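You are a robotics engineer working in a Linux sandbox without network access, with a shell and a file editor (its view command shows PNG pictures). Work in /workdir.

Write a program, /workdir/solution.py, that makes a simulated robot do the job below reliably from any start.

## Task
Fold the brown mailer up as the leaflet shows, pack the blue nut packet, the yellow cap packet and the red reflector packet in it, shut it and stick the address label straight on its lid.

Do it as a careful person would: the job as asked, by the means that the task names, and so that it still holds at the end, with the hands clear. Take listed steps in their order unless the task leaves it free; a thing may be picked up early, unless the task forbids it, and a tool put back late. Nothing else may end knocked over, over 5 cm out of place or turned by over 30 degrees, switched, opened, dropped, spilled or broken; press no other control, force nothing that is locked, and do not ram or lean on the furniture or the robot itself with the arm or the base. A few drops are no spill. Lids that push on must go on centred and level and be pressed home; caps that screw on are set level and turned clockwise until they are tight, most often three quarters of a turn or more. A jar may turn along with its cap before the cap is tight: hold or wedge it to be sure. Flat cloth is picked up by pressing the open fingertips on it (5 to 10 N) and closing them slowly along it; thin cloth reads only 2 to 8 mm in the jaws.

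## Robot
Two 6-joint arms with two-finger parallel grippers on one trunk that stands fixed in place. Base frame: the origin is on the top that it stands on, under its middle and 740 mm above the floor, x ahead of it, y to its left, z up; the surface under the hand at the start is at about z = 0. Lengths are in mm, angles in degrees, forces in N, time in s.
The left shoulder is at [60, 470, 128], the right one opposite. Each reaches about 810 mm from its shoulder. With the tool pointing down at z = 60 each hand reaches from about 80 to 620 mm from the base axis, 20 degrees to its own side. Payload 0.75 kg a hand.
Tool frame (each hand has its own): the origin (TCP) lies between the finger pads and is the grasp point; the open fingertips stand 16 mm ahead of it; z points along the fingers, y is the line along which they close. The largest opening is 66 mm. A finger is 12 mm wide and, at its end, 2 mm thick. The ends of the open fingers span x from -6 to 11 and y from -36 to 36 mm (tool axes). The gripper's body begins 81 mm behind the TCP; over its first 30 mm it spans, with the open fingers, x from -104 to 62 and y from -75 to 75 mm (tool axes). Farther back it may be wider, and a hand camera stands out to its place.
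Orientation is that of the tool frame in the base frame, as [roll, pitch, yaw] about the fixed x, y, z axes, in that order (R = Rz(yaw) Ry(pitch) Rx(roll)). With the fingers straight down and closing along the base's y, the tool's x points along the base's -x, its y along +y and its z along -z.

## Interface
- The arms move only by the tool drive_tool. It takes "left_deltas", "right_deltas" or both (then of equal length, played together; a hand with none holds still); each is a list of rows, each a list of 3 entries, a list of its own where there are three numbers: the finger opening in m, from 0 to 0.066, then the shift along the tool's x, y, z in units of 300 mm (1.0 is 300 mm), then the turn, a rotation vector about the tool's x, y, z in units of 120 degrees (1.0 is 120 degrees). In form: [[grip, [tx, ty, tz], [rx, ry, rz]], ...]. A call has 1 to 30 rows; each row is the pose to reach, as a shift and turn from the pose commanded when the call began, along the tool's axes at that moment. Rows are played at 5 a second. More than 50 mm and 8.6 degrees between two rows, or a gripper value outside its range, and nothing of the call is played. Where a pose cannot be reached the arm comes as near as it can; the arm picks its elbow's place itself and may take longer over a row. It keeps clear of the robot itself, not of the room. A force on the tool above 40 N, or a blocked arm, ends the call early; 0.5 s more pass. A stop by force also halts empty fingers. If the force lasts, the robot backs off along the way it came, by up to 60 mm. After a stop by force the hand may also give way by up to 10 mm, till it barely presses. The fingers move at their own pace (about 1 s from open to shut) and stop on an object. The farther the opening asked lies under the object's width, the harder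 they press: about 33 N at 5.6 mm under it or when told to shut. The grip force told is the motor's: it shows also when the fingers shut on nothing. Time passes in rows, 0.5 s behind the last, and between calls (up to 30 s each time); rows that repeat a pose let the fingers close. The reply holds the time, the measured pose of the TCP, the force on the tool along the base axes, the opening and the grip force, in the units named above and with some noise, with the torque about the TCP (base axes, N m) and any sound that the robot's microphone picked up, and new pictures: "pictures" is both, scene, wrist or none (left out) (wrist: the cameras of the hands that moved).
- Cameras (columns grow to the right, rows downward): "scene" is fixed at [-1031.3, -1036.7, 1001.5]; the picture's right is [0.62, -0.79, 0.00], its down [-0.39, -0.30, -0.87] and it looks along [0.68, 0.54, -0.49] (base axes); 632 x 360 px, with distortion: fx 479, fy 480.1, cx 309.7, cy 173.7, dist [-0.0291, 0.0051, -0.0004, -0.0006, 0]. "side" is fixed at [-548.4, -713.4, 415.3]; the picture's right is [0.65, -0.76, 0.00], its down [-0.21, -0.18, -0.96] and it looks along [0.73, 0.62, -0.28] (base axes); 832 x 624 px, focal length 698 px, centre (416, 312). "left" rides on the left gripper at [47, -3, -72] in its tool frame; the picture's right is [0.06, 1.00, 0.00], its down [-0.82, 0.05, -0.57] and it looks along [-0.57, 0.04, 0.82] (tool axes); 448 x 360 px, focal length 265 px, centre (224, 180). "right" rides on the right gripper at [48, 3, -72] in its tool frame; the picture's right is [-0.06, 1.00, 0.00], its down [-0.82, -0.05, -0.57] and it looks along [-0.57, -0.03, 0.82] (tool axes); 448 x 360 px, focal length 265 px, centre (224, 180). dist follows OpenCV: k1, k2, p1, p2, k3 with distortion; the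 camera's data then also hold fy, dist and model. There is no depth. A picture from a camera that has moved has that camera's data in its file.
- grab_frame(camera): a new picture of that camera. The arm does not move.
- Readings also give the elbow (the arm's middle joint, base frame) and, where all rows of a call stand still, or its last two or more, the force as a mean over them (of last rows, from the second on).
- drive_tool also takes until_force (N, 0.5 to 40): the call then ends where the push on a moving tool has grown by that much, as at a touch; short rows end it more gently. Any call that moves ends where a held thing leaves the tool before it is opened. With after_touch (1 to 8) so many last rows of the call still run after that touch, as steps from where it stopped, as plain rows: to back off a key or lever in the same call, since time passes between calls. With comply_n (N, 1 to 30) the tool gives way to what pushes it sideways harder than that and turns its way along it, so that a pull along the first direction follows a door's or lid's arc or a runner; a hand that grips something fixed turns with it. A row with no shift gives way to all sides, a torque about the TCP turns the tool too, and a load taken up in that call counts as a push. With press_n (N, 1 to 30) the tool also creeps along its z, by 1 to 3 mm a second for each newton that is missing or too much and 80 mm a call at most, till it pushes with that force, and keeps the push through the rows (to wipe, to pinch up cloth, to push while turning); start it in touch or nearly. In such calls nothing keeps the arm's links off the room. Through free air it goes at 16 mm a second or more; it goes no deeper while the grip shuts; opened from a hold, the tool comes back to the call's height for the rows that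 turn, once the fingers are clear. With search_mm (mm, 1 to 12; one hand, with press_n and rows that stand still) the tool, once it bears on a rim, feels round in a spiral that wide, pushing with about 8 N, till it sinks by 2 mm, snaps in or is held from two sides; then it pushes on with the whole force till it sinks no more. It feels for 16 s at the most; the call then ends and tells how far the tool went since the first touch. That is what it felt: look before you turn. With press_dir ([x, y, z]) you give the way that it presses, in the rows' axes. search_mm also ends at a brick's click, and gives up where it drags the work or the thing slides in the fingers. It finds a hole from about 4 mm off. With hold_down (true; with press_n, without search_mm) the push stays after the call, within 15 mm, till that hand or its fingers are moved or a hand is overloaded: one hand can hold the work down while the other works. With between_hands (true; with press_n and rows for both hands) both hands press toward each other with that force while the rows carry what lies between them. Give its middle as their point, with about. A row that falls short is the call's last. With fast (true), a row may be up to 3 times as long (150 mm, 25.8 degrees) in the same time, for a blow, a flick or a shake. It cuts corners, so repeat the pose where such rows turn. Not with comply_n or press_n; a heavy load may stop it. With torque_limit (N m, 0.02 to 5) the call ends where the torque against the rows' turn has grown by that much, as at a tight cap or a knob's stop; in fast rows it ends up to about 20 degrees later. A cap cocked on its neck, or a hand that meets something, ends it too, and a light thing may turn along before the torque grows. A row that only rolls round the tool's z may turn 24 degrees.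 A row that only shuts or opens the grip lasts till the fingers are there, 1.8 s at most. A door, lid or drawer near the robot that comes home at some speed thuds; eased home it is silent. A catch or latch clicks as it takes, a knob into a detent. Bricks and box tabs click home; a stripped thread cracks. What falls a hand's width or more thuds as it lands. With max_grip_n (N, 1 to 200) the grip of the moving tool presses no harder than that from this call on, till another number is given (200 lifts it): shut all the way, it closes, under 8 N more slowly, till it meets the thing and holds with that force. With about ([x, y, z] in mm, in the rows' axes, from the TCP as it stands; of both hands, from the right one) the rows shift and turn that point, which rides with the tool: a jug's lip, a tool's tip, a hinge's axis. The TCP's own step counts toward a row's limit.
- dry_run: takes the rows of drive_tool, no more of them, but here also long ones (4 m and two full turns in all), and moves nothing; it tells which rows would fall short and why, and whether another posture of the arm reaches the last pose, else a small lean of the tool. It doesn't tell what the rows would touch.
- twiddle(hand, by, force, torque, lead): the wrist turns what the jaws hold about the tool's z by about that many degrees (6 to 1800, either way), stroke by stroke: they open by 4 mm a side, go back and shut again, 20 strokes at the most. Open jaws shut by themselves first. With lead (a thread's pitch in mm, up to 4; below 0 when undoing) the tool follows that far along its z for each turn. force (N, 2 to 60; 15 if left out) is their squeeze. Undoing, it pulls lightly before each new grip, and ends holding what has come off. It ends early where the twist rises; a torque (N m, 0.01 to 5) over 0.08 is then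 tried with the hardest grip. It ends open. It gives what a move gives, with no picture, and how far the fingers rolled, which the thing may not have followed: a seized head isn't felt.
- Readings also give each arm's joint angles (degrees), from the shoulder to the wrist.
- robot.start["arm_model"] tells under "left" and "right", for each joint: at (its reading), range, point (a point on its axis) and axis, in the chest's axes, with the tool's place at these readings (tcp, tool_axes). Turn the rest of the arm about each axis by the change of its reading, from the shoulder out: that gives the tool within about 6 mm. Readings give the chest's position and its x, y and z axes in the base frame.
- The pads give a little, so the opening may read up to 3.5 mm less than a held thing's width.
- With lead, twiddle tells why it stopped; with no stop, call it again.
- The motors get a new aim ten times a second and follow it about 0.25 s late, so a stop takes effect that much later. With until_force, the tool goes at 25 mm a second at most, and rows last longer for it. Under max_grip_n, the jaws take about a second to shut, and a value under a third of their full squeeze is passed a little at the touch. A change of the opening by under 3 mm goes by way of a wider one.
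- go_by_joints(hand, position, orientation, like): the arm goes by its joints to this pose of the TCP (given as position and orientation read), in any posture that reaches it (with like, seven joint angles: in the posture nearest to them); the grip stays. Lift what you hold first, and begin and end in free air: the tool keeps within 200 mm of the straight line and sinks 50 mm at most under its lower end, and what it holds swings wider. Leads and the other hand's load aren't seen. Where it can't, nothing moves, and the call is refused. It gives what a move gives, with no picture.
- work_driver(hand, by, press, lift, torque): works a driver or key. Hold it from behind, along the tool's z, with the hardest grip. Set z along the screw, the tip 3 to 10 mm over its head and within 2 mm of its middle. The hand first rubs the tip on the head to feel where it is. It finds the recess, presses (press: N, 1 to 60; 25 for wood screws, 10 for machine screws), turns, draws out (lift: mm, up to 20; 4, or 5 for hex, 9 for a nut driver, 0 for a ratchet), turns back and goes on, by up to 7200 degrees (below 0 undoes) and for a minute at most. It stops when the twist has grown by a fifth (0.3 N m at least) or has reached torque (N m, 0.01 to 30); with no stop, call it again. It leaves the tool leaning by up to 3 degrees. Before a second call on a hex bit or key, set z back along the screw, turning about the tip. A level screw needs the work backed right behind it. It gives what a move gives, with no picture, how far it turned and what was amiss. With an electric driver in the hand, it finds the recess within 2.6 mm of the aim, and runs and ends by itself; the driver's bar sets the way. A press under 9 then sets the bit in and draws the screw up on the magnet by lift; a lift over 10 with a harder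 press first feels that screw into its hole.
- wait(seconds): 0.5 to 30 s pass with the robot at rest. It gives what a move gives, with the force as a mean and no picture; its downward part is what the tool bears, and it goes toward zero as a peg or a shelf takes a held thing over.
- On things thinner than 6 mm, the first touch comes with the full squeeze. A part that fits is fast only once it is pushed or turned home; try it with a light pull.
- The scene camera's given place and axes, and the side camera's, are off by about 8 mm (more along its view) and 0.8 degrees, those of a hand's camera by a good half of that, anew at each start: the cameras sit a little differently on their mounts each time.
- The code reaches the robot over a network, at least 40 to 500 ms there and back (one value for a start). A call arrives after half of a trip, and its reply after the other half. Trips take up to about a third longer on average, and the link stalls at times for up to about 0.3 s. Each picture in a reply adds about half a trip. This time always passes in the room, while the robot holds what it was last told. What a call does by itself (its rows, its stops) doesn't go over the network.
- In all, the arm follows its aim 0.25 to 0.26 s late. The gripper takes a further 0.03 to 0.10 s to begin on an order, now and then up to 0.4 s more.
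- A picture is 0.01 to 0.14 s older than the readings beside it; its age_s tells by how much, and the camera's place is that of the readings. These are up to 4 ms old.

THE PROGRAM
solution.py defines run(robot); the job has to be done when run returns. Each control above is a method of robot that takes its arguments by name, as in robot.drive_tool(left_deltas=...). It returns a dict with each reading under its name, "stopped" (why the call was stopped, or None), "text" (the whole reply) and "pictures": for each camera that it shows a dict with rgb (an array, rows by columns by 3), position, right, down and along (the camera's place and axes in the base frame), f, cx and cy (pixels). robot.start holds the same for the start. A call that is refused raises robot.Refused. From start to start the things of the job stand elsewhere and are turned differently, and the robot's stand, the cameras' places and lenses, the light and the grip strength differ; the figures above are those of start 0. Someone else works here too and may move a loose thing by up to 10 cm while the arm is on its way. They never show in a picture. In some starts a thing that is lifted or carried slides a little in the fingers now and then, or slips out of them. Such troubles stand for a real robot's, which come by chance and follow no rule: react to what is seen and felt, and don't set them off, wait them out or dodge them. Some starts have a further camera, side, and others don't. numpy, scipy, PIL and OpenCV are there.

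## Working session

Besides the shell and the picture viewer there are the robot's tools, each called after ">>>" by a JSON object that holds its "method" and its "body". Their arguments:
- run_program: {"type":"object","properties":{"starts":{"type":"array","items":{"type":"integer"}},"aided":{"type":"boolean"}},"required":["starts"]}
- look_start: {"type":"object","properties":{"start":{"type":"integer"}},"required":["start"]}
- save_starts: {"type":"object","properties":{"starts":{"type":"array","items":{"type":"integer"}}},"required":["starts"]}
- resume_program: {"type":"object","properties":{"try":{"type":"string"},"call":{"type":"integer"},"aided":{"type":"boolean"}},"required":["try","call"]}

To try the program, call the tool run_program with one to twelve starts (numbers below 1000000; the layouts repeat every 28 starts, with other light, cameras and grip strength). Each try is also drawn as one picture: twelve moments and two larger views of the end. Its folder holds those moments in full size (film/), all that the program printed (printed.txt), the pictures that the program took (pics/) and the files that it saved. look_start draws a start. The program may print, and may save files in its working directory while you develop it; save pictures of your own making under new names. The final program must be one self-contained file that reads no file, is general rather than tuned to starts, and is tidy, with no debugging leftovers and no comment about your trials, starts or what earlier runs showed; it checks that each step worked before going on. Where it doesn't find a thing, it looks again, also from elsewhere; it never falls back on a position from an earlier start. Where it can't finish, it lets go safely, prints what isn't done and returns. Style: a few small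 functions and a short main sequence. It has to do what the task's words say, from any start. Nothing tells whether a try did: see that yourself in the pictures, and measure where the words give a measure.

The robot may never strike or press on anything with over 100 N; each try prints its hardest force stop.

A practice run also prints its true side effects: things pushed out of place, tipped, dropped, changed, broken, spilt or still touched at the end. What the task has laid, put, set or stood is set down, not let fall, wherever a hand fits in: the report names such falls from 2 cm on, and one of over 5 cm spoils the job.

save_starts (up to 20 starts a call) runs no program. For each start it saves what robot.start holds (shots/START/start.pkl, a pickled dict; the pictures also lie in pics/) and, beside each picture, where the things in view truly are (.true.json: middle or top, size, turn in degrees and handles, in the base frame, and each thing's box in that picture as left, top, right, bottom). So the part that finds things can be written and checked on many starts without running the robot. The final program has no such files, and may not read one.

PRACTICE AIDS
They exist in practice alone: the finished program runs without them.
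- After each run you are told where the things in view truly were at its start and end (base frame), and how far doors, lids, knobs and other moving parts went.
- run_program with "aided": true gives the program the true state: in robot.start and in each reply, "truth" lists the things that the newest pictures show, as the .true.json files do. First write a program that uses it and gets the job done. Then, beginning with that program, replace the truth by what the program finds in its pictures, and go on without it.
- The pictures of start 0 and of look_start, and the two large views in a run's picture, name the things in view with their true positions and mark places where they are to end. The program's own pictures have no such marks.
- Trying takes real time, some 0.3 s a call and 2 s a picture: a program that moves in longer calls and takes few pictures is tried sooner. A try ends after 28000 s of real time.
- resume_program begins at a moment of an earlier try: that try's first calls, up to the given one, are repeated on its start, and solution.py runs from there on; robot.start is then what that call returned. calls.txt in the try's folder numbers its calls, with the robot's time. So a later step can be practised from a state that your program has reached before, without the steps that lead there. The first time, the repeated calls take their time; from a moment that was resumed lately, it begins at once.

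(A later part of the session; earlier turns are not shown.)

```bash
cd /workdir && cat dev/geo.py dev/box.py dev/arm.py
```

```text
import re
from typing import NamedTuple

import cv2
import numpy as np
from scipy.optimize import least_squares
from scipy.spatial.transform import Rotation

# ---------------------------------------------------------------- geometry (mm, degrees)

AXES = {'x': (1., 0., 0.), 'y': (0., 1., 0.), 'z': (0., 0., 1.)}


def unit(v):
    v = np.asarray(v, float)
    return v / np.linalg.norm(v)


def turn(axis, degrees, about=(0, 0, 0)):
    """The 4x4 transform that turns about an axis through a point."""
    T = np.eye(4)
    T[:3, :3] = cv2.Rodrigues(unit(AXES[axis] if isinstance(axis, str) else axis) * np.radians(degrees))[0]
    T[:3, 3] = about - T[:3, :3] @ about
    return T


def shift(x, y, z):
    T = np.eye(4)
    T[:3, 3] = x, y, z
    return T


def twist(v):
    """The transform of three shifts and a rotation vector."""
    T = shift(*v[:3])
    T[:3, :3] = cv2.Rodrigues(np.radians(v[3:6]))[0]
    return T


def untwist(T):
    return np.r_[T[:3, 3], np.degrees(Rotation.from_matrix(T[:3, :3]).as_rotvec())]


def inv(T):
    return np.linalg.inv(T)


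def apply(T, points):
    return np.asarray(points, float) @ T[:3, :3].T + T[:3, 3]


def planar(x, y, yaw):
    return shift(x, y, 0) @ turn('z', yaw)


def blend(A, B, share):
    T = A @ twist(np.r_[0, 0, 0, untwist(inv(A) @ B)[3:] * share])
    T[:3, 3] = A[:3, 3] + (B[:3, 3] - A[:3, 3]) * share
    return T


# ---------------------------------------------------------------- the arms

SHOULDER = {'left': (60, 470, 127.9), 'right': (60, -470, 127.9)}
UPPER_ARM, ELBOW_OFFSET, FOREARM, HAND = 300., 59.55, 300., 199.75
JOINT_LOW = np.array([-175, -104, 2, -175, -105, -175])
JOINT_HIGH = np.array([175, 70, 178, 175, 126, 175])


def links(side, q):
    """The frames of the six joints and, last, of the tool."""
    steps = (shift(*SHOULDER[side]) @ turn('z', q[0]), turn('y', q[1]),
             shift(ELBOW_OFFSET, 0, UPPER_ARM) @ turn('y', q[2]), turn('z', q[3]),
             shift(0, 0, FOREARM) @ turn('y', q[4]), turn('z', q[5]), shift(0, 0, HAND))
    frames = [steps[0]]
    for step in steps[1:]:
        frames.append(frames[-1] @ step)
    return frames


def forward(side, q):
    return links(side, q)[-1]


def joints_for(side, T, near=None):
    """The joint angles that put the tool at T, or None where it is out of reach."""
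    w = T[:3, 3] - HAND * T[:3, 2] - SHOULDER[side]
    upper, dist = np.hypot(UPPER_ARM, ELBOW_OFFSET), np.linalg.norm(w)
    cos = (dist ** 2 - upper ** 2 - FOREARM ** 2) / (2 * upper * FOREARM)
    if abs(cos) >= 1:
        return None
    bend, slant = np.arccos(cos), np.arctan2(ELBOW_OFFSET, UPPER_ARM)
    lean = np.arctan2(np.hypot(w[0], w[1]), w[2]) - np.arctan2(FOREARM * np.sin(bend), upper + FOREARM * cos)
    q = np.degrees([np.arctan2(w[1], w[0]), lean - slant, bend + slant])
    M = (turn('z', q[0]) @ turn('y', q[1] + q[2]))[:3, :3].T @ T[:3, :3]
    a, b, c = np.degrees([np.arctan2(M[1, 2], M[0, 2]), np.arccos(np.clip(M[2, 2], -1, 1)),
                          np.arctan2(M[2, 1], -M[2, 0])])
    options = [np.r_[q, a, b, c], np.r_[q, a % 360 - 180, -b, c % 360 - 180]]
    q = options[0] if near is None else min(options, key=lambda o: np.abs(o - near).sum())
    return q if np.all(q > JOINT_LOW) and np.all(q < JOINT_HIGH) else None


def read_joints(reply, side):
    q = np.delete(reply[side + '_joint angles'], 2)
    return q * (-1, 1, 1, -1, 1, -1) if side == 'left' else q


def read_pose(reply, side):
    T = shift(*reply[side + '_position'])
    T[:3, :3] = Rotation.from_euler('xyz', reply[side + '_orientation'], degrees=True).as_matrix()
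    return T


def camera_pose(picture):
    T = shift(*picture['position'])
    T[:3, :3] = Rotation.from_matrix(np.array([picture['right'], picture['down'], picture['along']]).T).as_matrix()
    return T


def project(picture, points):
    """Pixels of points given in the camera's frame."""
    return points[..., :2] / np.maximum(points[..., 2:], 1.) * picture['f'] + (picture['cx'] - .5, picture['cy'] - .5)


def rays(picture, pixels):
    xy = (np.asarray(pixels, float) - (picture['cx'] - .5, picture['cy'] - .5)) / picture['f']
    return np.concatenate([xy, np.ones_like(xy[..., :1])], -1)


# ---------------------------------------------------------------- the mailer
# Its frame lies on the table under the middle of the base; x runs to the lid, y to the left.

CARD = 3.


def mirrored(half):
    return half + [(x, -y) for x, y in reversed(half)]


def build_panels():
    """name: (parent, a point of its crease, the crease's axis, outline on the flat blank)."""
    ear = [(58.5, 94.7), (58.5, 143), (62, 147), (97, 147), (110.5, 123), (112.5, 94.7)]
    notch = [(-115.5, 10), (-111, 9), (-107, 5.5), (-105.5, 0.1)]
    panels = {
        'base': (None, None, None, mirrored([(-56.5, 98), (56.5, 98)])),
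        'front': ('base', (-56.5, 0), (0, 1, 0), mirrored(notch[::-1] + [(-115.5, 94.7), (-56.5, 94.7)])),
        'back': ('base', (56.5, 0), (0, -1, 0), mirrored([(56.5, 94.7), (115.5, 94.7)])),
        'lid': ('back', (115.5, 0), (0, -1, 0), mirrored([(115.5, 87), (225, 87)])),
        'tuck': ('lid', (225, 0), (0, -1, 0), mirrored([(225, 83), (257, 83), (267, 80.3), (274.3, 73), (277, 63)]))}
    for s, sign in (('left', 1), ('right', -1)):
        for name, parent, crease, outline in (
                ('front ear', 'front', 94.7, [(-x, y) for x, y in ear[::-1]]),
                ('back ear', 'back', 94.7, ear),
                ('wing', 'lid', 87, [(116.5, 87), (120, 103), (130, 116), (145, 128), (165, 137), (200, 137), (218, 87)]),
                ('outer', 'base', 98, [(-56.5, 98), (-56.5, 157), (56.5, 157), (56.5, 98)]),
                ('top', s + ' outer', 157, [(-53, 157), (-53, 163.7), (53, 163.7), (53, 157)]),
                ('inner', s + ' top', 163.7, [(-53, 163.7), (-49.5, 221), (49.5, 221), (53, 163.7)])):
            panels[s + ' ' + name] = (parent, (0, sign * crease), (sign, 0, 0), [(x, sign * y) for x, y in outline[::sign]])
    return panels


PANELS = build_panels()


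def panel_frames(angles):
    """For each panel, the transform from the flat blank to its folded place."""
    frames = {'base': np.eye(4)}
    for name, (parent, point, axis, _) in PANELS.items():
        if parent:
            frames[name] = frames[parent] @ turn(axis, angles.get(name, 0), np.r_[point, CARD / 2])
    return frames


# ---------------------------------------------------------------- moving the arms

SIDES = ('left', 'right')
DOWN = np.diag([-1., 1., -1., 1.])
TIP = np.array([3.4, 0, 16.3])          # the middle of the shut fingertips, in the tool frame
OPEN = 66.
JOINT_AXES = (2, 1, 1, 2, 1, 2)
STIFFNESS = np.array([200., 340, 320, 60, 120, 40])     # N m a radian


class Trouble(Exception):
    """A step has not worked."""


def droop_and_drag(side, q):
    """How far each joint sags under the arm's weight, and how far friction lets it trail its command."""
    frames = links(side, q)
    out = frames[0][:3, 0]
    weights = ((7.8, frames[1], (20, 0, 200)), (3.1, frames[2], (0, 0, 100)), (4., frames[3], (0, 0, 250)),
               (10., frames[5], (-18, 0, 93)))
    shoulder, elbow = (sum(w * (apply(F, c) - frames[j][:3, 3]) @ out for w, F, c in weights[j - 1:]) / 1000
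                       for j in (1, 2))
    return np.array([0, .09 * shoulder, .11 * elbow, 0, 0, 0]), np.array([.18, .1 + .063 * abs(shoulder), .47, .2, .26, .2])


class Aim(NamedTuple):
    """What a hand is to do: its true pose, its opening and the force (N, base axes) that its fingertips exert."""
    pose: np.ndarray
    grip: float
    push: np.ndarray


class Arm:
    """One arm. Its poses are where the tool truly is: the readings, corrected by the joints' offsets."""

    def __init__(self, side, reply):
        self.side, self.offsets, self.bearing = side, np.zeros(6), 0.
        self.read(reply)
        self.command, self.way = read_pose(reply, side), np.zeros(6)
        self.aim = Aim(self.pose, min(self.gap, OPEN), np.zeros(3))

    def read(self, reply):
        q = read_joints(reply, self.side)
        fine = joints_for(self.side, read_pose(reply, self.side), q)
        self.q = fine if fine is not None and np.abs(fine - q).max() < .5 else q
        self.gap, self.force = reply[self.side + '_finger_gap'], np.array(reply[self.side + '_contact_force'])

    @property
    def pose(self):
        return forward(self.side, self.q + self.offsets)

    @property
    def goal(self):
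        return self.aim.pose

    def joints(self, aim, near):
        """The joint readings that reach a pose, with what the joints yield under the push added."""
        q = joints_for(self.side, aim.pose, near)
        if q is None:
            raise Trouble(f'the {self.side} hand cannot reach {aim.pose[:3, 3].round()}')
        tip = apply(aim.pose, TIP + (0, self.bearing, 0))
        torques = [np.cross(tip - F[:3, 3], aim.push) @ F[:3, k] for F, k in zip(links(self.side, q), JOINT_AXES)]
        return q - self.offsets + np.degrees(np.array(torques) / 1000 / STIFFNESS)

    def commands(self, aims):
        """For each aim, the command that brings the soft arm there, and the way its joints last moved."""
        q, way, out = self.joints(self.aim, self.q), self.way, []
        for aim in aims:
            last, q = q, self.joints(aim, q)
            way = np.clip(way + (q - last) / .2, -1, 1)
            droop, drag = droop_and_drag(self.side, q)
            out.append((forward(self.side, q - droop + drag * way), way))
        return out

    def learn(self, share):
        """In free air: take what is left between aim and reading into the idea of the command."""
        droop, drag = droop_and_drag(self.side, self.q)
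        self.command = blend(self.command, forward(self.side, self.q - droop + drag * self.way), share)

    def track(self, path, grip=None, push=None, mm=30, degrees=6):
        """Rows along a path of poses; a pose may come as (pose, push) or (pose, push, grip)."""
        start, rows = self.aim._replace(grip=self.aim.grip if grip is None else grip), []
        for point in path:
            T, force, gap = (*point, None)[:3] if isinstance(point, tuple) else (point, push, None)
            end = Aim(T, start.grip if gap is None else gap, start.push if force is None else np.array(force, float))
            way = untwist(inv(start.pose) @ T)
            n = int(np.ceil(max(1, np.linalg.norm(way[:3]) / mm, np.linalg.norm(way[3:]) / degrees,
                                np.linalg.norm(end.push - start.push) / 4)))
            rows += [Aim(blend(start.pose, T, i / n), end.grip, start.push + (end.push - start.push) * i / n)
                     for i in range(1, n + 1)]
            start = end
        return rows


class Rig:
    def __init__(self, robot):
        self.robot, self.reply = robot, robot.start
        self.arms = {side: Arm(side, robot.start) for side in SIDES}
        self.left, self.right = self.arms.values()

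    def take(self, reply):
        self.reply = reply
        for arm in self.arms.values():
            arm.read(reply)
        return reply

    def play(self, tracks, pictures='none', **options):
        """Plays {arm: aims}, one row each. Returns why it was stopped, if it was."""
        count = max(map(len, tracks.values()))
        for first in range(0, count, 30):
            rows, plans = {}, {}
            for arm, track in tracks.items():
                aims = (track + track[-1:] * count)[first:min(first + 30, count)]
                plans[arm] = aims, arm.commands(aims)
                moves = [untwist(inv(arm.command) @ C) for C, _ in plans[arm][1]]
                rows[arm.side + '_deltas'] = [[aim.grip / 1000, (m[:3] / 300).tolist(), (m[3:] / 120).tolist()]
                                              for aim, m in zip(aims, moves)]
            last = first + 30 >= count
            stopped = self.take(self.robot.drive_tool(pictures=pictures if last else 'none', **rows, **options))['stopped']
            for arm, (aims, commands) in plans.items():
                if stopped:
                    self.after_stop(arm, aims, commands, stopped)
                else:
                    arm.aim, (arm.command, arm.way) = aims[-1], commands[-1]
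            if stopped:
                print(stopped)
                return stopped
        return None

    def after_stop(self, arm, aims, commands, why):
        found = re.search(r'row (\d+)', why)
        row = min(int(found.group(1)), len(aims)) - 1 if found else len(aims) - 1
        here, end = read_pose(self.reply, arm.side), commands[row][0]
        begin = commands[row - 1][0] if row else arm.command
        line = end[:3, 3] - begin[:3, 3]
        share = np.clip((here[:3, 3] - begin[:3, 3]) @ line / max(line @ line, 1e-6), -2, 1)
        arm.command = blend(begin, end, share) if "row's line" in why else here
        arm.aim, arm.way = Aim(arm.pose, aims[row].grip, np.zeros(3)), commands[row][1]

    def move(self, paths, grip=None, push=None, mm=30, degrees=6, free=False, **options):
        """Moves {arm: path}; the hands start together."""
        stopped = self.play({arm: arm.track(path, grip, push, mm, degrees) for arm, path in paths.items()}, **options)
        if free and not stopped:
            for arm in paths:
                arm.learn(.5)
        return stopped

    def go(self, arm, *path, **options):
        return self.move({arm: path or [arm.goal]}, **options)

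    def wait(self, seconds):
        self.take(self.robot.wait(seconds=seconds))
```

```bash
cd /workdir && cat dev/dbg.py dev/ops.py dev/e9.py dev/mk.sh
```

```text
np.set_printoptions(precision=1, suppress=True, linewidth=170)
OFFS = {0: ([0.35, -0.49, 0.27, -1.12, -0.09, 0.21], [0.65, 0.1, -0.46, -1.65, 0.35, -1.88])}
def truth(rig):
    return {t['name'].replace('brown mailer ', '').replace('brown mailer', 'base').replace('wall top', 'top').replace(' wall', '').replace('lid wing', 'wing').replace(' flap', ''): t for t in rig.reply['truth']}
def true_box(rig):
    m = truth(rig)['base']; return planar(m['centre'][0], m['centre'][1], (m['yaw'] + 90 + 90) % 180 - 90)
def true_angles(rig):
    return {k: t['now'] for k, t in truth(rig).items() if 'now' in t}
def show(rig, tag, *arms):
    if 'truth' not in rig.reply: return
    B = true_box(rig); s = f"{tag} t={rig.reply['clock']} box={B[0, 3]:.0f},{B[1, 3]:.0f},{truth(rig)['base']['yaw'] + 90:.0f},t{truth(rig)['base']['tilt']}"
    for a in arms:
        s += f" {a.side[0].upper()} tip={apply(inv(B) @ a.pose, TIP).round()} err={(a.pose[:3, 3] - a.goal[:3, 3]).round()} F={a.force.round()} g={a.gap}".replace('.]', ']').replace('. ', ' ').replace('  ', ' ')
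    now = {k: round(v) for k, v in true_angles(rig).items()}; old = show.__dict__.setdefault('old', {})
    print(s, ' '.join(f"{k.replace('left ', 'L').replace('right ', 'R').replace(' ', '')}={v}" for k, v in sorted(now.items()) if abs(v - old.get(k, 0)) > 1))
    old.update({k: v for k, v in now.items() if abs(v - old.get(k, 0)) > 1})
def begin(robot, n=0):
    rig = Rig(robot)
    for a, o in zip((rig.left, rig.right), OFFS[n]):
        a.offsets = np.array(o); a.aim = a.aim._replace(pose=a.pose)
    return rig, rig.left, rig.right
def look(rig, box, *arms):
    if 'truth' not in rig.reply: return
    box.pose = true_box(rig); box.angles.update(true_angles(rig))
def snap(rig):
    if 'truth' in rig.reply: rig.robot.grab_frame(camera='side')

VERBOSE = False
def spanstate(rig, arm, crease, s, tag):
    if 'truth' not in rig.reply or not VERBOSE: return
    C = inv(crease) @ arm.pose
    f, r = (apply(C, TIP + (0, k * s * arm.gap / 2, 0)) for k in (1, -1))
    F = crease[:3, :3].T @ arm.force; M = crease[:3, :3].T @ rig.reply[arm.side + '_torque']
    print(f" {tag} f=({f[0]:.1f},{f[2]:.1f}) r=({r[0]:.1f},{r[2]:.1f}) F={F[0]:.0f},{F[2]:.0f} M={M[1]:.2f} g={arm.gap}")

import pickle, base64
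class Counted:
    def __init__(s, robot, n): s.r, s.n, s.start = robot, n, robot.start
    def __getattr__(s, k):
        def f(**a):
            s.n += 1
            return getattr(s.r, k)(**a)
        return f
def staged(robot, stages, rig=None):
    box = Box(); box.pose = planar(102, 191, 7); marks = {}; first = None
    if rig is None:
        rig = begin(Counted(robot, 0))[0]
    rig.box = box
    if RESUME:
        first, (n, arms, box.__dict__) = pickle.loads(base64.b64decode(RESUME))
        if isinstance(rig.robot, Counted): rig.robot.n = n
        for a, d in zip(rig.arms.values(), arms):
            a.__dict__.update(d); a.aim = Aim(*d['aim'])
    for name, f in stages:
        if first and name != first: continue
        first = None
        if isinstance(rig.robot, Counted):
            marks[name] = pickle.loads(pickle.dumps((rig.robot.n, [{**a.__dict__, 'aim': tuple(a.aim)} for a in rig.arms.values()], box.__dict__)))
            pickle.dump(marks, open('marks.pkl', 'wb')); print('==', name, rig.robot.n)
        if f: f(rig, box)
        else: return


# ---------------------------------------------------------------- ways to use a hand

UP = np.array([0, 0, 1.])
HOME = planar(70, 195, 15)
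CLEAR = 270.


class Box:
    def __init__(self):
        self.pose, self.angles = np.eye(4), {}

    def frame(self, panel, **angles):
        return self.pose @ panel_frames({**self.angles, **{k.replace('_', ' '): v for k, v in angles.items()}})[panel]


def hand(point, heading, tilt, finger=0., roll=0):
    """Tool pose: the tip of a finger (y offset) at point; the fingers point toward heading and close along it."""
    return shift(*point) @ turn('z', heading - 90) @ turn('x', tilt) @ turn('z', roll) @ DOWN @ shift(*-(TIP + (0, finger, 0)))


def back(T, mm):
    return T @ shift(0, 0, -mm)


def above(T, z):
    return shift(0, 0, z - T[2, 3]) @ T


def rest(angle):
    return max(.545 * (angle - 8), 0)


def steps(a, b, step):
    return np.linspace(a, b, int(np.ceil(abs(b - a) / step)) + 1)


def on_flap(angle, r, off=0.):
    """A point on the outer face of a flap, in its crease's frame (x along the flat flap)."""
    a = np.radians(angle)
    return r * np.cos(a) + off * np.sin(a), 0, CARD / 2 + r * np.sin(a) - off * np.cos(a)


def swing(arm, A, B):
    """The poses from A to B with all joints turning evenly."""
    a = joints_for(arm.side, A, arm.q)
    b = joints_for(arm.side, B)
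    if a is None or b is None:
        raise Trouble(f'the {arm.side} hand cannot reach {B[:3, 3].round()}')
    return [forward(arm.side, q) for q in np.linspace(a, b, int(np.abs(b - a).max() / 6) + 2)[1:]]


def travel(rig, arm, *path, over=120., grip=None, **options):
    """Up to the height over, across, and down to the path's first pose."""
    A, B = (above(T, max(T[2, 3], over)) for T in (arm.goal, path[0]))
    rig.go(arm, A, *swing(arm, A, B), *path, free=True, grip=grip, mm=42, degrees=7, **options)


def bear(rig, arm, want, tries=3):
    for _ in range(tries):
        if abs(want - arm.force[2]) < 3:
            return
        rig.go(arm, push=np.r_[arm.aim.push[:2], max(arm.aim.push[2] - (want - arm.force[2]) * .8, -want - 15)])


def hold_down(rig, arm, T, newtons=22, over=120.):
    travel(rig, arm, shift(0, 0, 25) @ T, over=over, grip=0)
    rig.go(arm, shift(0, 0, 6) @ T, mm=10, free=True)
    rig.go(arm, T, (T, -.7 * newtons * UP), mm=4)
    bear(rig, arm, newtons)


def let_up(rig, arm, mm=40):
    rig.go(arm, (arm.goal, 0 * UP), shift(0, 0, 5) @ arm.goal, shift(0, 0, mm) @ arm.goal)


def try_prise(rig, arm, crease, length, s, top):
    """Lifts a flat flap: one finger presses beside its crease, the other takes its edge, and the hand rolls."""
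    def span(tilt, gap, z=2.5):
        return crease @ hand((-3.5, 0, z), 180, tilt, finger=s * gap / 2, roll=90 - 90 * s)
    gap, tilt = length + 3, 2.8
    travel(rig, arm, span(tilt, length + 7, 20), grip=length + 7, over=40 if np.linalg.norm((arm.goal - crease)[:2, 3]) < 60 else 120)
    rig.go(arm, span(tilt, length + 7, 8), mm=12, free=True); spanstate(rig, arm, crease, s, 'hover')
    arm.bearing = 20 * s
    rig.go(arm, span(tilt, length + 7), (span(tilt, length + 7), -16 * UP), mm=3)
    bear(rig, arm, 22); spanstate(rig, arm, crease, s, 'down')
    rig.go(arm, *[span(tilt, gap)] * 6, grip=length - 14, max_grip_n=8)
    bear(rig, arm, 22); spanstate(rig, arm, crease, s, 'shut')
    for goal in (-10, -22, -35, -top):
        if arm.gap < length - 4:
            break
        tilt = goal
        rig.go(arm, span(tilt, gap), degrees=2); spanstate(rig, arm, crease, s, 'roll')
        bear(rig, arm, 22, 1)
    held = arm.gap >= length - 4
    rig.go(arm, (span(tilt / 2, gap), -10 * UP), degrees=3)
    rig.go(arm, (span(tilt / 2, OPEN, 9), 0 * UP), *[span(tilt / 2, OPEN, 9)] * 2, span(tilt / 2, OPEN, 50), grip=OPEN, max_grip_n=200)
    arm.bearing = 0
    return held


def prise(rig, box, arm, crease, length, s, top=45):
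    for _ in range(4):
        held = try_prise(rig, arm, box.pose @ crease, length, s, top)
        look(rig, box)
        if held:
            return
    raise Trouble('a flap would not lift')


def grasp_pose(point, inward, s):
    """The tool in a flat panel's plane, its fingertips at point."""
    return hand((*point, CARD / 2), inward, 90, roll=90 - 90 * s)


def front_wall(rig, box):
    L = rig.left
    prise(rig, box, L, planar(-56.5, 45, 180), 59, 1, 38)
    show(rig, 'front prised')
    G = grasp_pose((-95, 45), 0, 1)
    def at(a):
        return box.frame('front', front=a) @ G
    travel(rig, L, back(at(36), 30), grip=44, over=90)
    rig.go(L, at(36), mm=8)
    rig.go(L, *[at(36)] * 5, grip=0); show(rig, 'pinch', L)
    start = at(42)
    box.pose = HOME
    rig.go(L, start, at(42), mm=8, degrees=2); show(rig, 'carried', L)
    rig.go(L, *[at(a) for a in steps(42, 125, 5)], push=-2 * UP); show(rig, 'up', L)
    for a, f in ((135, 6), (140, 12), (144, 18)):
        rig.go(L, at(a), push=-f * UP, degrees=3); show(rig, f'up{a}', L)
    rig.go(L, (at(130), 0 * UP), *[at(a) for a in steps(130, 79, 6)])
    rig.go(L, *[L.goal] * 3, back(L.goal, 40), grip=25)
    box.angles['front'] = 79
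    look(rig, box); show(rig, 'released', L)


def back_wall(rig, box):
    L, R = rig.left, rig.right
    prise(rig, box, L, planar(225, 0, 0), 52, -1)
    box.angles['tuck'] = 22
    hold_down(rig, R, box.pose @ hand((0, -172, CARD), 90, 33), 25)
    look(rig, box); show(rig, 'tuck prised', R)
    G = grasp_pose((255, 20), 180, -1)
    T = box.frame('tuck', tuck=50) @ G
    travel(rig, L, back(T, 30), grip=52, over=90)
    rig.go(L, T, mm=8)
    rig.go(L, *[T] * 5, grip=0); show(rig, 'pinch', L)
    def at(a, lid=12):
        return box.frame('tuck', back=a, lid=np.interp(a, (0, 30), (0, lid)), tuck=np.interp(a, (0, 40, 110, 140), (50, 30, 10, 5))) @ G
    for a, b in ((0, 110), (110, 130), (130, 138), (138, 144)):
        rig.go(L, *[at(x) for x in steps(a, b, 4)], mm=15); show(rig, f'lift {b}', L)
    rig.go(L, *[box.frame('tuck', back=a, lid=np.interp(a, (78, 144), (2, 12)), tuck=np.interp(a, (78, 144), (20, 5))) @ G for a in steps(144, 78, 5)])
    rig.go(L, *[L.goal] * 3, back(L.goal, 35), grip=25)
    box.angles.update(back=78, lid=2)
    look(rig, box); show(rig, 'released', L)


    let_up(rig, R, 120)


def aimed(tip, axis, bracket, finger=0.):
    """Tool pose: a fingertip at tip, the wrist in the direction axis from it, the camera on the side opposite bracket."""
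    z = -unit(axis)
    y = unit(np.cross(bracket, z))
    T = shift(*tip)
    T[:3, :3] = np.c_[np.cross(y, z), y, z]
    return T @ shift(*-(TIP + (0, finger, 0)))


def park(rig, arm):
    sign = 1 if arm.side == 'left' else -1
    travel(rig, arm, hand((230, sign * 220, CLEAR), 0, 0, roll=0 if sign > 0 else 180), over=CLEAR)


def grab_box(rig, box, arm):
    """Pinches the front wall; box.held is then the tool in the box's frame."""
    sign = 1 if arm.side == 'left' else -1
    T = box.frame('front', front=80) @ grasp_pose((-91, sign * 76), 0, sign)
    travel(rig, arm, back(T, 40), grip=36, over=CLEAR)
    rig.go(arm, T, mm=12)
    rig.go(arm, *[T] * 5, grip=0); show(rig, 'grab', arm)
    box.held = inv(box.pose) @ T


def slide_box(rig, box, arm, pose):
    rig.go(arm, (arm.goal, 0 * UP), pose @ box.held, mm=10, degrees=2)
    box.pose = pose


def ear_pose(box, wall, s, angle, off=3.):
    W = box.frame(wall)
    k = 1 if wall == 'back' else -1
    out, up, inward = W[:3, 1] * s, W[:3, 0] * k, W[:3, 2]
    a = np.radians(angle)
    tip = apply(W, (k * 56.5, s * 94.7, 1.5)) + up * 22 + out * (40 * np.cos(a) + off * np.sin(a)) + inward * (40 * np.sin(a) - off * np.cos(a))
    if wall == 'back':
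        lean = np.interp(angle, (0, 60, 110, 150), (.9, .9, .65, .5)), np.interp(angle, (0, 30, 90, 150), (-.1, 0, .55, .8))
    else:
        lean = np.interp(angle, (0, 60), (.35, .5)), np.interp(angle, (0, 90, 150), (0, .25, .42))
    return aimed(tip, up + out * lean[0] + inward * lean[1], -out)


def fold_ear(rig, box, arm, wall, s, top=160):
    def at(angle, off=3.):
        return ear_pose(box, wall, s, angle, off)
    travel(rig, arm, shift(0, 0, 50) @ at(0, 28), grip=0, over=130)
    rig.go(arm, at(0, 24), free=True)
    for a, b in ((0, 45), (45, 90), (90, 130), (130, top)):
        rig.go(arm, *[at(x) for x in steps(a, b, 6)], mm=8); show(rig, f'{wall} ear {b}', arm)
    rig.go(arm, *[at(x) for x in steps(top, 65, 10)], mm=12)
    rig.go(arm, back(at(65, 8), 50))
    box.angles[f'{arm.side} {wall} ear'] = 76
    look(rig, box); show(rig, 'released', arm)


def roll_pose(box, s, angle):
    """Where the fingertip pushes the side flap, for the sum of its three creases' angles."""
    outer, over = min(angle, 90), max(angle - 90, 0)
    name = SIDES[s < 0]
    F = box.pose @ panel_frames({name + ' outer': outer, name + ' top': over / 2, name + ' inner': over / 2})[name + ' inner']
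    return apply(F, (-8, s * np.interp(angle, (90, 200, 270), (200, 203, 198)), -1))


def roll_hand(box, s, tip, tilt, finger):
    """finger: how far outward of the hand's middle the pushing fingertip is."""
    out = box.pose[:3, 1] * s
    return aimed(tip, UP + out * np.tan(np.radians(tilt)), -box.pose[:3, 0], finger * -s)


def roll_side(rig, box, arm, holder, s):
    B = box.pose
    edge = -s * (221 if s < 0 else 100)
    def tilted(share):
        return B @ turn('x', s * share * np.degrees(np.arcsin(68 / (221 + abs(edge)))), (0, edge, 0))
    rig.go(holder, (holder.goal, 0 * UP), tilted(1) @ box.held, degrees=1.5, mm=5); show(rig, 'tilted', holder)
    tip = apply(tilted(1), (-8, s * 199, -26))
    def at(angle, tilt=35., finger=33.):
        return roll_hand(box, s, roll_pose(box, s, angle), tilt, finger)
    hook = roll_hand(box, s, tip, 35, 33)
    travel(rig, arm, shift(*(B[:3, 1] * s * 10 + 30 * UP)) @ back(hook, 20), grip=OPEN, over=160)
    rig.go(arm, hook, mm=12); show(rig, 'hook', arm); snap(rig)
    n = 10
    rig.move({holder: [tilted(1 - i / n) @ box.held for i in range(1, n + 1)], arm: [blend(hook, at(35), i / n) for i in range(1, n + 1)]})
    rig.go(holder, push=-10 * UP); show(rig, 'lowered', arm, holder)
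    for a, b in ((35, 65), (65, 90), (90, 120), (120, 150)):
        rig.go(arm, *[at(x, np.interp(x, (90, 150), (35, 40))) for x in steps(a, b, 5)], mm=10); show(rig, f'roll {b}', arm)
    snap(rig)
    rig.go(arm, *[(at(150, 40, g / 2), None, g) for g in steps(66, 0, 9)]); show(rig, 'shut', arm)
    rig.go(arm, at(150, 18, 0), *[(at(150, 18, -g / 2), None, g) for g in steps(0, 66, 9)]); show(rig, 'opened', arm)
    for a, b in ((150, 180), (180, 205), (205, 225)):
        rig.go(arm, *[at(x, np.interp(x, (150, 215), (18, 0)), -33) for x in steps(a, b, 5)], mm=10); show(rig, f'roll {b}', arm)
    snap(rig)
    T = roll_hand(box, s, apply(B, (-8, s * 94.6, 27)), 0, 0)
    rig.go(arm, *[(blend(arm.goal, T, i / 6), None, 66 - 9 * i) for i in range(1, 7)]); show(rig, 'closing', arm)
    rig.go(arm, *[T] * 5, grip=0); show(rig, 'squeezed', arm); print(rig.reply['text'][-300:])
    rig.go(arm, *[T] * 4, back(T, 60), grip=40); show(rig, 'released', arm)
    snap(rig)


def right_ears(rig, box):
    park(rig, rig.right)
    grab_box(rig, box, rig.left)
    slide_box(rig, box, rig.left, planar(215, 168, 0))
    rig.go(rig.left, push=-10 * UP)
    look(rig, box); show(rig, 'slid', rig.left); box.held = inv(box.pose) @ rig.left.goal
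    for wall in ('back', 'front'):
        fold_ear(rig, box, rig.right, wall, -1)


def right_roll(rig, box):
    roll_side(rig, box, rig.right, rig.left, -1)

def run(robot, rig=None):
    staged(robot, [('front', front_wall), ('back', back_wall), ('rears', right_ears), ('rroll', right_roll), ('end', None)], rig)
#!/bin/sh
# mk.sh exp.py [TRY STAGE]
cd /workdir; cat dev/geo.py dev/box.py dev/arm.py dev/dbg.py dev/ops.py "$1" > solution.py
python3 - "$2" "$3" >> solution.py <<'P'
import sys,pickle,base64,glob
t,s=sys.argv[1:]
if t:
    d=glob.glob(f'runs/{t}*')[0]; m=pickle.load(open(d+'/marks.pkl','rb'))[s]
    print('RESUME =',base64.b64encode(pickle.dumps((s,m)))); print('resume',d[5:],'call',m[0],file=sys.stderr)
else: print('RESUME = None')
P
python3 -m py_compile solution.py
```

```bash
cd /workdir && cat dev/dry.py dev/chk.py dev/t.py; ls start0/pics; ls pics | tail -5
```

```text
"""Runs solution.py without physics; reports reach and collisions (hand-hand, hand-world) per call."""
import sys,pickle,inspect
sys.path.insert(0,'/workdir/dev'); sys.path.insert(0,'/workdir')
import numpy as np, chk, solution as S
class Fake(S.Rig):
    def play(s,tracks,pictures='none',**o):
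        s.capped=o.get('max_grip_n',8 if s.capped else 200)<100
        worst={}; qs={a.side:[] for a in tracks}
        for i in range(max(map(len,tracks.values()))):
            for a,t in tracks.items():
                aim=t[min(i,len(t)-1)]; q=S.joints_for(a.side,aim.pose,a.q)
                if q is None: worst[a.side+' UNREACH']=0
                else:
                    if np.abs(q-a.q).max()>25: worst[a.side+' JUMP']=int(np.abs(q-a.q).max())
                    a.q=q; qs[a.side].append(q)
                a.aim=aim; a.gap=max(aim.grip,3)+(17 if s.capped else 0); a.force=-aim.push
            if i%2==0 or i==len(t)-1:
                out,_=chk.check({a.side:(a.goal,a.gap) for a in s.arms.values()},near={a.side:a.q for a in s.arms.values()})
                if s.panels:
                    for a in tracks:
                        P=chk.hand_parts(a.goal,a.gap)[0]; out.update(chk.near_pairs(P,chk.box_parts(s.box.pose,s.box.angles),6,a.side[0].upper()+':'))
                for k,v in out.items(): worst[k]=min(v,worst.get(k,99))
        s.rows+=i+3.5; s.calls+=1
        fr=[f for f in inspect.stack() if f.filename.endswith('solution.py') and f.function not in('go','move','run')]
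        for side,q in qs.items():
            if q:
                q=np.array(q)
                if np.abs(q[:,4]).min()<18 or np.abs(q[:,[3,5]]).max()>160 or q[:,4].max()>118 or q[:,2].min()<38 or q[:,2].max()>168: worst[side[0]+'q']=f'{q.min(0).round()}..{q.max(0).round()}'.replace('.]',']').replace('. ',' ')
        if worst and worst!=s.last: print('<'.join(f'{f.function}:{f.lineno}' for f in fr[:2]),worst)
        s.last=worst
    capped=False; panels=False; rows=0; calls=0; last=None
    def move(s,paths,grip=None,push=None,mm=30,degrees=6,free=False,**o):
        s.panels=free and any(f.function=='travel' for f in inspect.stack()[:4]); return super().move(paths,grip,push,mm,degrees,False,**o)
    def wait(s,t): pass
class Rb: start=pickle.load(open('/workdir/shots/0/start.pkl','rb'))
Rb.start.pop('truth',None); Rb.start['text']=''
rig=Fake(Rb)
S.run(Rb,rig); print('calls',rig.calls,'sim s',rig.rows*.2)
import numpy as np, cv2
from scipy.spatial import ConvexHull
from itertools import product
for f in ('geo','box','arm'): exec(open(f'/workdir/dev/{f}.py').read())
class Hull:
    def __init__(s, pts):
        pts=np.array(pts,float); h=ConvexHull(pts); s.v=pts[h.vertices]; s.eq=np.unique(h.equations.round(4),axis=0)
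        s.faces=[]
        P=[]
        for e in s.eq:
            f=s.v[np.abs(s.v@e[:3]+e[3])<.1]
            if len(f)<3: continue
            c=f.mean(0); a=unit(f[0]-c); b=np.cross(e[:3],a); f=f[np.argsort(np.arctan2((f-c)@b,(f-c)@a))]; s.faces.append(f)
            for p,q in zip(f,np.roll(f,1,0)):
                P+=list(np.linspace(p,q,int(np.linalg.norm(p-q)/5)+2))
        s.p=np.unique(np.round(P,1),axis=0); s.c=s.v.mean(0); s.r=np.linalg.norm(s.v-s.c,axis=1).max()
def cube(x,y,z): return Hull(list(product(x,y,z)))
def cyl(r,z0,z1): return Hull([(r*np.cos(a),r*np.sin(a),z) for a in np.arange(12)*np.pi/6 for z in (z0,z1)])
FING=Hull([(x,y,16.3) for x in(-1.5,8.3) for y in(0,2)]+[(x,y,-39) for x in(-23,30) for y in(4.3,30)]+[(x,y,-81) for x in(-23,30) for y in(7,26)])
HANDP={'rail':cube((-30,30),(-73,73),(-100,-81)),'motor':cube((-28,28),(-38,38),(-215,-100)),'bracket':cube((-108,-28),(-25,25),(-133,-90)),'cam':cube((38,62),(-24,24),(-95,-65))}
FORE=cyl(27,0,300); UPPER=cyl(32,0,306)
WORLD={'foot':(cyl(50,0,45),shift(-10,0,0)),'block':(cyl(38,45,115),shift(-10,0,0)),'bar':(cyl(22,0,500),shift(-10,0,110)@turn('y',-17.5)),
 'lbase':(cyl(75,0,165),shift(60,470,0)),'lbase2':(cube((-150,160),(-95,95),(6,14)),shift(60,470,0)),'lbox':(cube((-200,-70),(-55,55),(6,65)),shift(60,470,0)),'rbase':(cyl(75,0,165),shift(60,-470,0)),
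 'leaflet':(Hull([(x,y,z) for y in(-100,400) for x,z in((400,0),(593,265),(593,0))]),np.eye(4)),
 'board':(cube((-40,360),(-320,-73),(0,12)),np.eye(4)),'feeder':(cube((185,345),(-300,-105),(0,87)),np.eye(4))}
PH={n:Hull([(x,y,z) for x,y in p[3] for z in(0,3)]) for n,p in PANELS.items()}
def hand_parts(T,g,side=None,near=None):
    d={k:(h,T) for k,h in HANDP.items()}
    d['f+']=(FING,T@shift(0,g/2,0)); d['f-']=(FING,T@np.diag([1,-1,1,1.])@shift(0,g/2,0))
    q=joints_for(side,T,near) if side else None
    if q is not None:
        F=links(side,q); d['fore']=(FORE,F[3]); d['upper']=(UPPER,F[1]@turn('y',11.2))
    return d,q
def box_parts(B,ang): return {n:(PH[n],B@F) for n,F in panel_frames(ang).items()}
def dist(a,b):
    (h,T),(k,U)=a,b
    d=np.linalg.norm(apply(T,h.c)-apply(U,k.c))-h.r-k.r
    if d>40: return d
    M=inv(U)@T
    return min((apply(M,h.p)@k.eq[:,:3].T+k.eq[:,3]).max(1).min(),(apply(inv(M),k.p)@h.eq[:,:3].T+h.eq[:,3]).max(1).min())
def near_pairs(A,Bp,lim,tag=''):
    return {f'{tag}{a}/{b}':round(d) for a in A for b in Bp if (d:=dist(A[a],Bp[b]))<lim}
def check(hands,B=None,ang={},lim=12,fl=3,near={}):
    """hands: {side:(T,gap)}"""
    out={}; P={}; Q={}
    for s,(T,g) in hands.items():
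        P[s],Q[s]=hand_parts(T,g,s,near.get(s)); t=s[0].upper()+':'
        if Q[s] is None: out[t+'UNREACH']=0
        out.update(near_pairs({k:v for k,v in P[s].items() if k!='upper'},WORLD,lim+2,t))
        for k,(h,U) in P[s].items():
            z=apply(U,h.v)[:,2].min()
            if z<(lim if k[:2] not in('f+','f-') else 0): out[t+k+'/table']=round(z)
        if B is not None:
            bp=box_parts(B,ang)
            out.update(near_pairs({k:v for k,v in P[s].items() if k not in('f+','f-')},bp,lim,t))
            out.update(near_pairs({k:P[s][k] for k in('f+','f-')},bp,fl,t))
    if len(P)==2: out.update(near_pairs(P['left'],P['right'],lim+10,'LR:'))
    if B is not None: out.update({k:v for k,v in near_pairs(box_parts(B,ang),{k:v for k,v in WORLD.items() if k!='lbase2'},5,'box:').items()})
    return out,Q
def draw(hands,B=None,ang={},az=225,el=35,centre=None,scale=1.1,size=(480,400),world=True):
    parts=[]
    for s,(T,g) in hands.items(): parts+=[(v,(90,90,200) if s=='left' else (90,170,90)) for k,v in hand_parts(T,g,s)[0].items() if k!='upper']
    if B is not None: parts+=[(v,(215,170,110)) for v in box_parts(B,ang).values()]
    if world: parts+=[(v,(170,170,170)) for k,v in WORLD.items() if k in('foot','block','lbase','leaflet','board','feeder')]
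    V=(turn('z',az+90)@turn('x',90-el))[:3,:3]; c=np.array(centre if centre is not None else B[:3,3]+(20,0,70))
    img=np.full((size[1],size[0],3),245,np.uint8); zb=np.full(img.shape[:2],-1e9); yy,xx=np.mgrid[:size[1],:size[0]]
    for (h,T),col in parts:
        for f in h.faces:
            p=(apply(T,f)-c)@V*scale*(1,-1,1)+(size[0]/2,size[1]/2,0); n=np.cross(p[1]-p[0],p[2]-p[0])
            if abs(n[2])<1e-3: continue
            m=np.zeros(zb.shape,np.uint8); pi=np.round(p[:,:2]).astype(np.int32); cv2.fillConvexPoly(m,pi,1); cv2.polylines(m,[pi],True,2)
            z=np.clip(p[0,2]-(n[0]*(xx-p[0,0])+n[1]*(yy-p[0,1]))/n[2],p[:,2].min(),p[:,2].max()); k=(m>0)&(z>zb); zb[k]=z[k]
            img[k]=np.array(col)*(.55+.45*abs(unit(n)[2])); img[k&(m==2)]=np.array(col)*.4
    return img
def sheet(ims,cols=4):
    ims=ims+[ims[0]*0]*(-len(ims)%cols)
    cv2.imwrite('/workdir/pics/m.png',np.vstack([np.hstack(ims[i:i+cols]) for i in range(0,len(ims),cols)])[...,::-1])
import sys; sys.path[:0]=['/workdir/dev','/workdir']
from chk import *
import solution as S
np.set_printoptions(precision=0,suppress=True)
box=S.Box(); box.pose=planar(215,168,0); box.angles=dict(front=80,back=76,lid=3,tuck=20)
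H=box.frame('front')@S.grasp_pose((-91,76),0,1); ims=[]
for wall in('back','front'):
    for a in(0,30,60,90,120,150,165):
        T=S.ear_pose(box,wall,-1,a); ang={**box.angles,f'right {wall} ear':a}; hs={'left':(H,3),'right':(T,0)}
        o,Q=check(hs,box.pose,ang); print(wall,a,{k:v for k,v in o.items() if not k.startswith('L:f')},Q['right'])
        if a in(0,90,150): ims.append(draw(hs,box.pose,ang,az=235))
    box.angles[f'right {wall} ear']=76
sheet(ims,3)
000_left.json
000_left.png
000_right.json
000_right.png
000_scene.json
000_scene.png
000_side.json
000_side.png
m.png
m2.png
```

View /workdir/start0/pics/000_side.png

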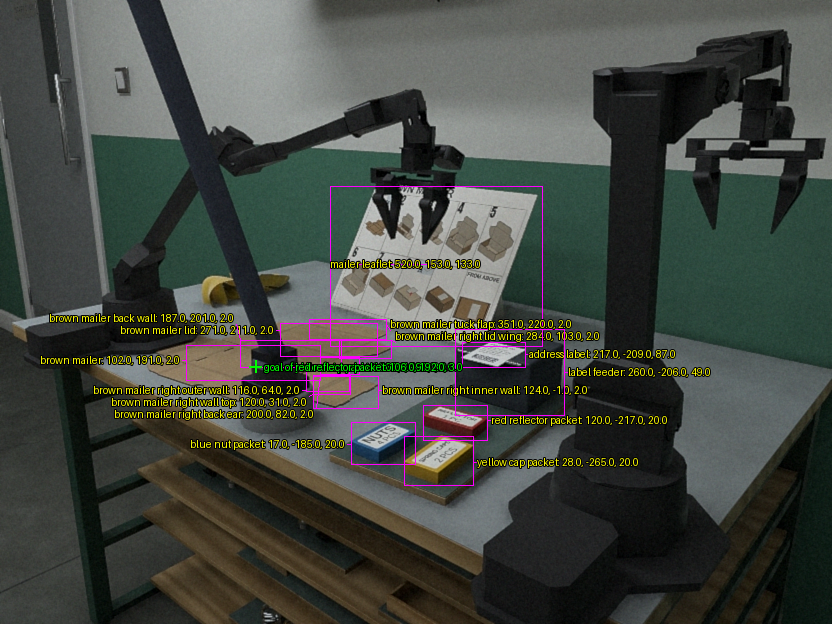

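```bash
cd /workdir && sh dev/mk.sh dev/e9.py && python3 dev/t.py && python3 dev/dry.py
```

```text
back 0 {'R:f+/right back ear': -5, 'R:f-/right back ear': 1} [ 53.  32.  93.  60.  44. -71.]
back 30 {'R:bracket/right wing': 11, 'R:f+/right back ear': -4, 'R:f-/right back ear': 0} [ 57.  28.  98.  59.  37. -72.]
back 60 {'R:f+/right back ear': -2, 'R:f-/right back ear': -1} [ 65.  25. 101.  46.  21. -65.]
back 90 {'R:rail/right wing': 10, 'R:f+/right back ear': -1, 'R:f-/right back ear': -1, 'LR:bracket/bracket': 22} [ 73.  27.  95.  -6.  22. -17.]
back 120 {'R:rail/right wing': 11, 'R:f+/right back ear': -1, 'R:f-/right back ear': -1, 'LR:bracket/bracket': 7} [ 76.  33.  84. -20.  33.  -5.]
back 150 {'R:rail/right front ear': 12, 'R:rail/right wing': 11, 'R:f+/right back ear': 0, 'R:f-/right back ear': -1, 'LR:bracket/bracket': 5} [ 78.  39.  73. -26.  44.  -2.]
back 165 {'R:rail/lid': 6, 'R:rail/right wing': 2, 'R:f+/right back ear': 1, 'R:f-/right back ear': 0, 'LR:bracket/bracket': 11} [ 77.  40.  71. -25.  44.  -4.]
front 0 {'R:f+/right front ear': 2, 'R:f-/right front ear': -3} [ 83.  25.  96. -11.  40.  -2.]
front 30 {'R:f+/right front ear': -1, 'R:f-/right front ear': -5} [ 78.  24.  96.   0.  36. -14.]
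front 60 {'R:f+/right front ear': -1, 'R:f-/right front ear': -4, 'LR:bracket/bracket': 22} [ 74.  26.  93.  12.  36. -24.]
front 90 {'R:f+/right front ear': -1, 'R:f-/right front ear': -1, 'LR:bracket/bracket': 22} [ 72.  30.  86.  17.  42. -28.]
front 120 {'R:f+/right front ear': -1, 'R:f-/right front ear': -1} [ 71.  35.  78.  21.  47. -28.]
front 150 {'R:f+/right front ear': -1, 'R:f-/right front ear': 0, 'LR:bracket/bracket': 19} [ 72.  39.  72.  24.  51. -28.]
front 165 {'R:f+/front': 1, 'R:f+/right front ear': -1, 'R:f-/right front ear': 1, 'LR:bracket/bracket': 12} [ 73.  39.  71.  24.  51. -26.]
travel:445<try_prise:471 {'lq': '[-103  -15   33    0   50  -63]..[-64  39 137   3 110 -21]'}
try_prise:474<prise:493 {'L:f-/table': -1}
try_prise:474<prise:493 {'L:f+/table': 0}
travel:445<back_wall:535 {'L:rail/leaflet': 9}
back_wall:537<staged:387 {'L:rail/leaflet': 10}
travel:445<fold_ear:596 {'R:f+/right wing': 2}
fold_ear:599<right_ears:657 {'LR:bracket/bracket': 20, 'rq': '[ 61  25  96 -12  17 -72]..[ 74  27 102  55  27 -11]'}
fold_ear:599<right_ears:657 {'LR:bracket/bracket': -2}
fold_ear:599<right_ears:657 {'LR:bracket/bracket': -3}
fold_ear:600<right_ears:657 {'LR:bracket/bracket': -3, 'rq': '[ 67  25  72 -29  17 -56]..[ 78  40 102  36  44   0]'}
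fold_ear:597<right_ears:657 {'R:rail/block': 9}
fold_ear:599<right_ears:657 {'LR:bracket/bracket': 16}
fold_ear:599<right_ears:657 {'LR:bracket/bracket': 20}
fold_ear:599<right_ears:657 {'LR:bracket/bracket': 13}
roll_side:631<right_roll:661 {'R:f+/feeder': 5, 'R:rail/feeder': 7}
roll_side:633<right_roll:661 {'R:rail/feeder': 8, 'R:f+/feeder': 6}
roll_side:639<right_roll:661 {'LR:bracket/rail': 21}
roll_side:641<right_roll:661 {'LR:bracket/rail': 17, 'LR:bracket/f-': 19}
roll_side:641<right_roll:661 {'LR:bracket/rail': 15, 'LR:bracket/f-': 19, 'LR:bracket/motor': 20}
roll_side:641<right_roll:661 {'LR:bracket/rail': 13, 'LR:bracket/motor': 19, 'LR:bracket/f-': 19}
roll_side:644<right_roll:661 {'LR:bracket/rail': 13, 'LR:bracket/f-': 19, 'LR:bracket/motor': 21}
roll_side:645<right_roll:661 {'LR:bracket/rail': 13, 'LR:bracket/motor': 21}

roll_side:646<right_roll:661 {'LR:bracket/rail': 13, 'LR:bracket/motor': 21, 'LR:bracket/f-': 19}
calls 85 sim s 181.9
```

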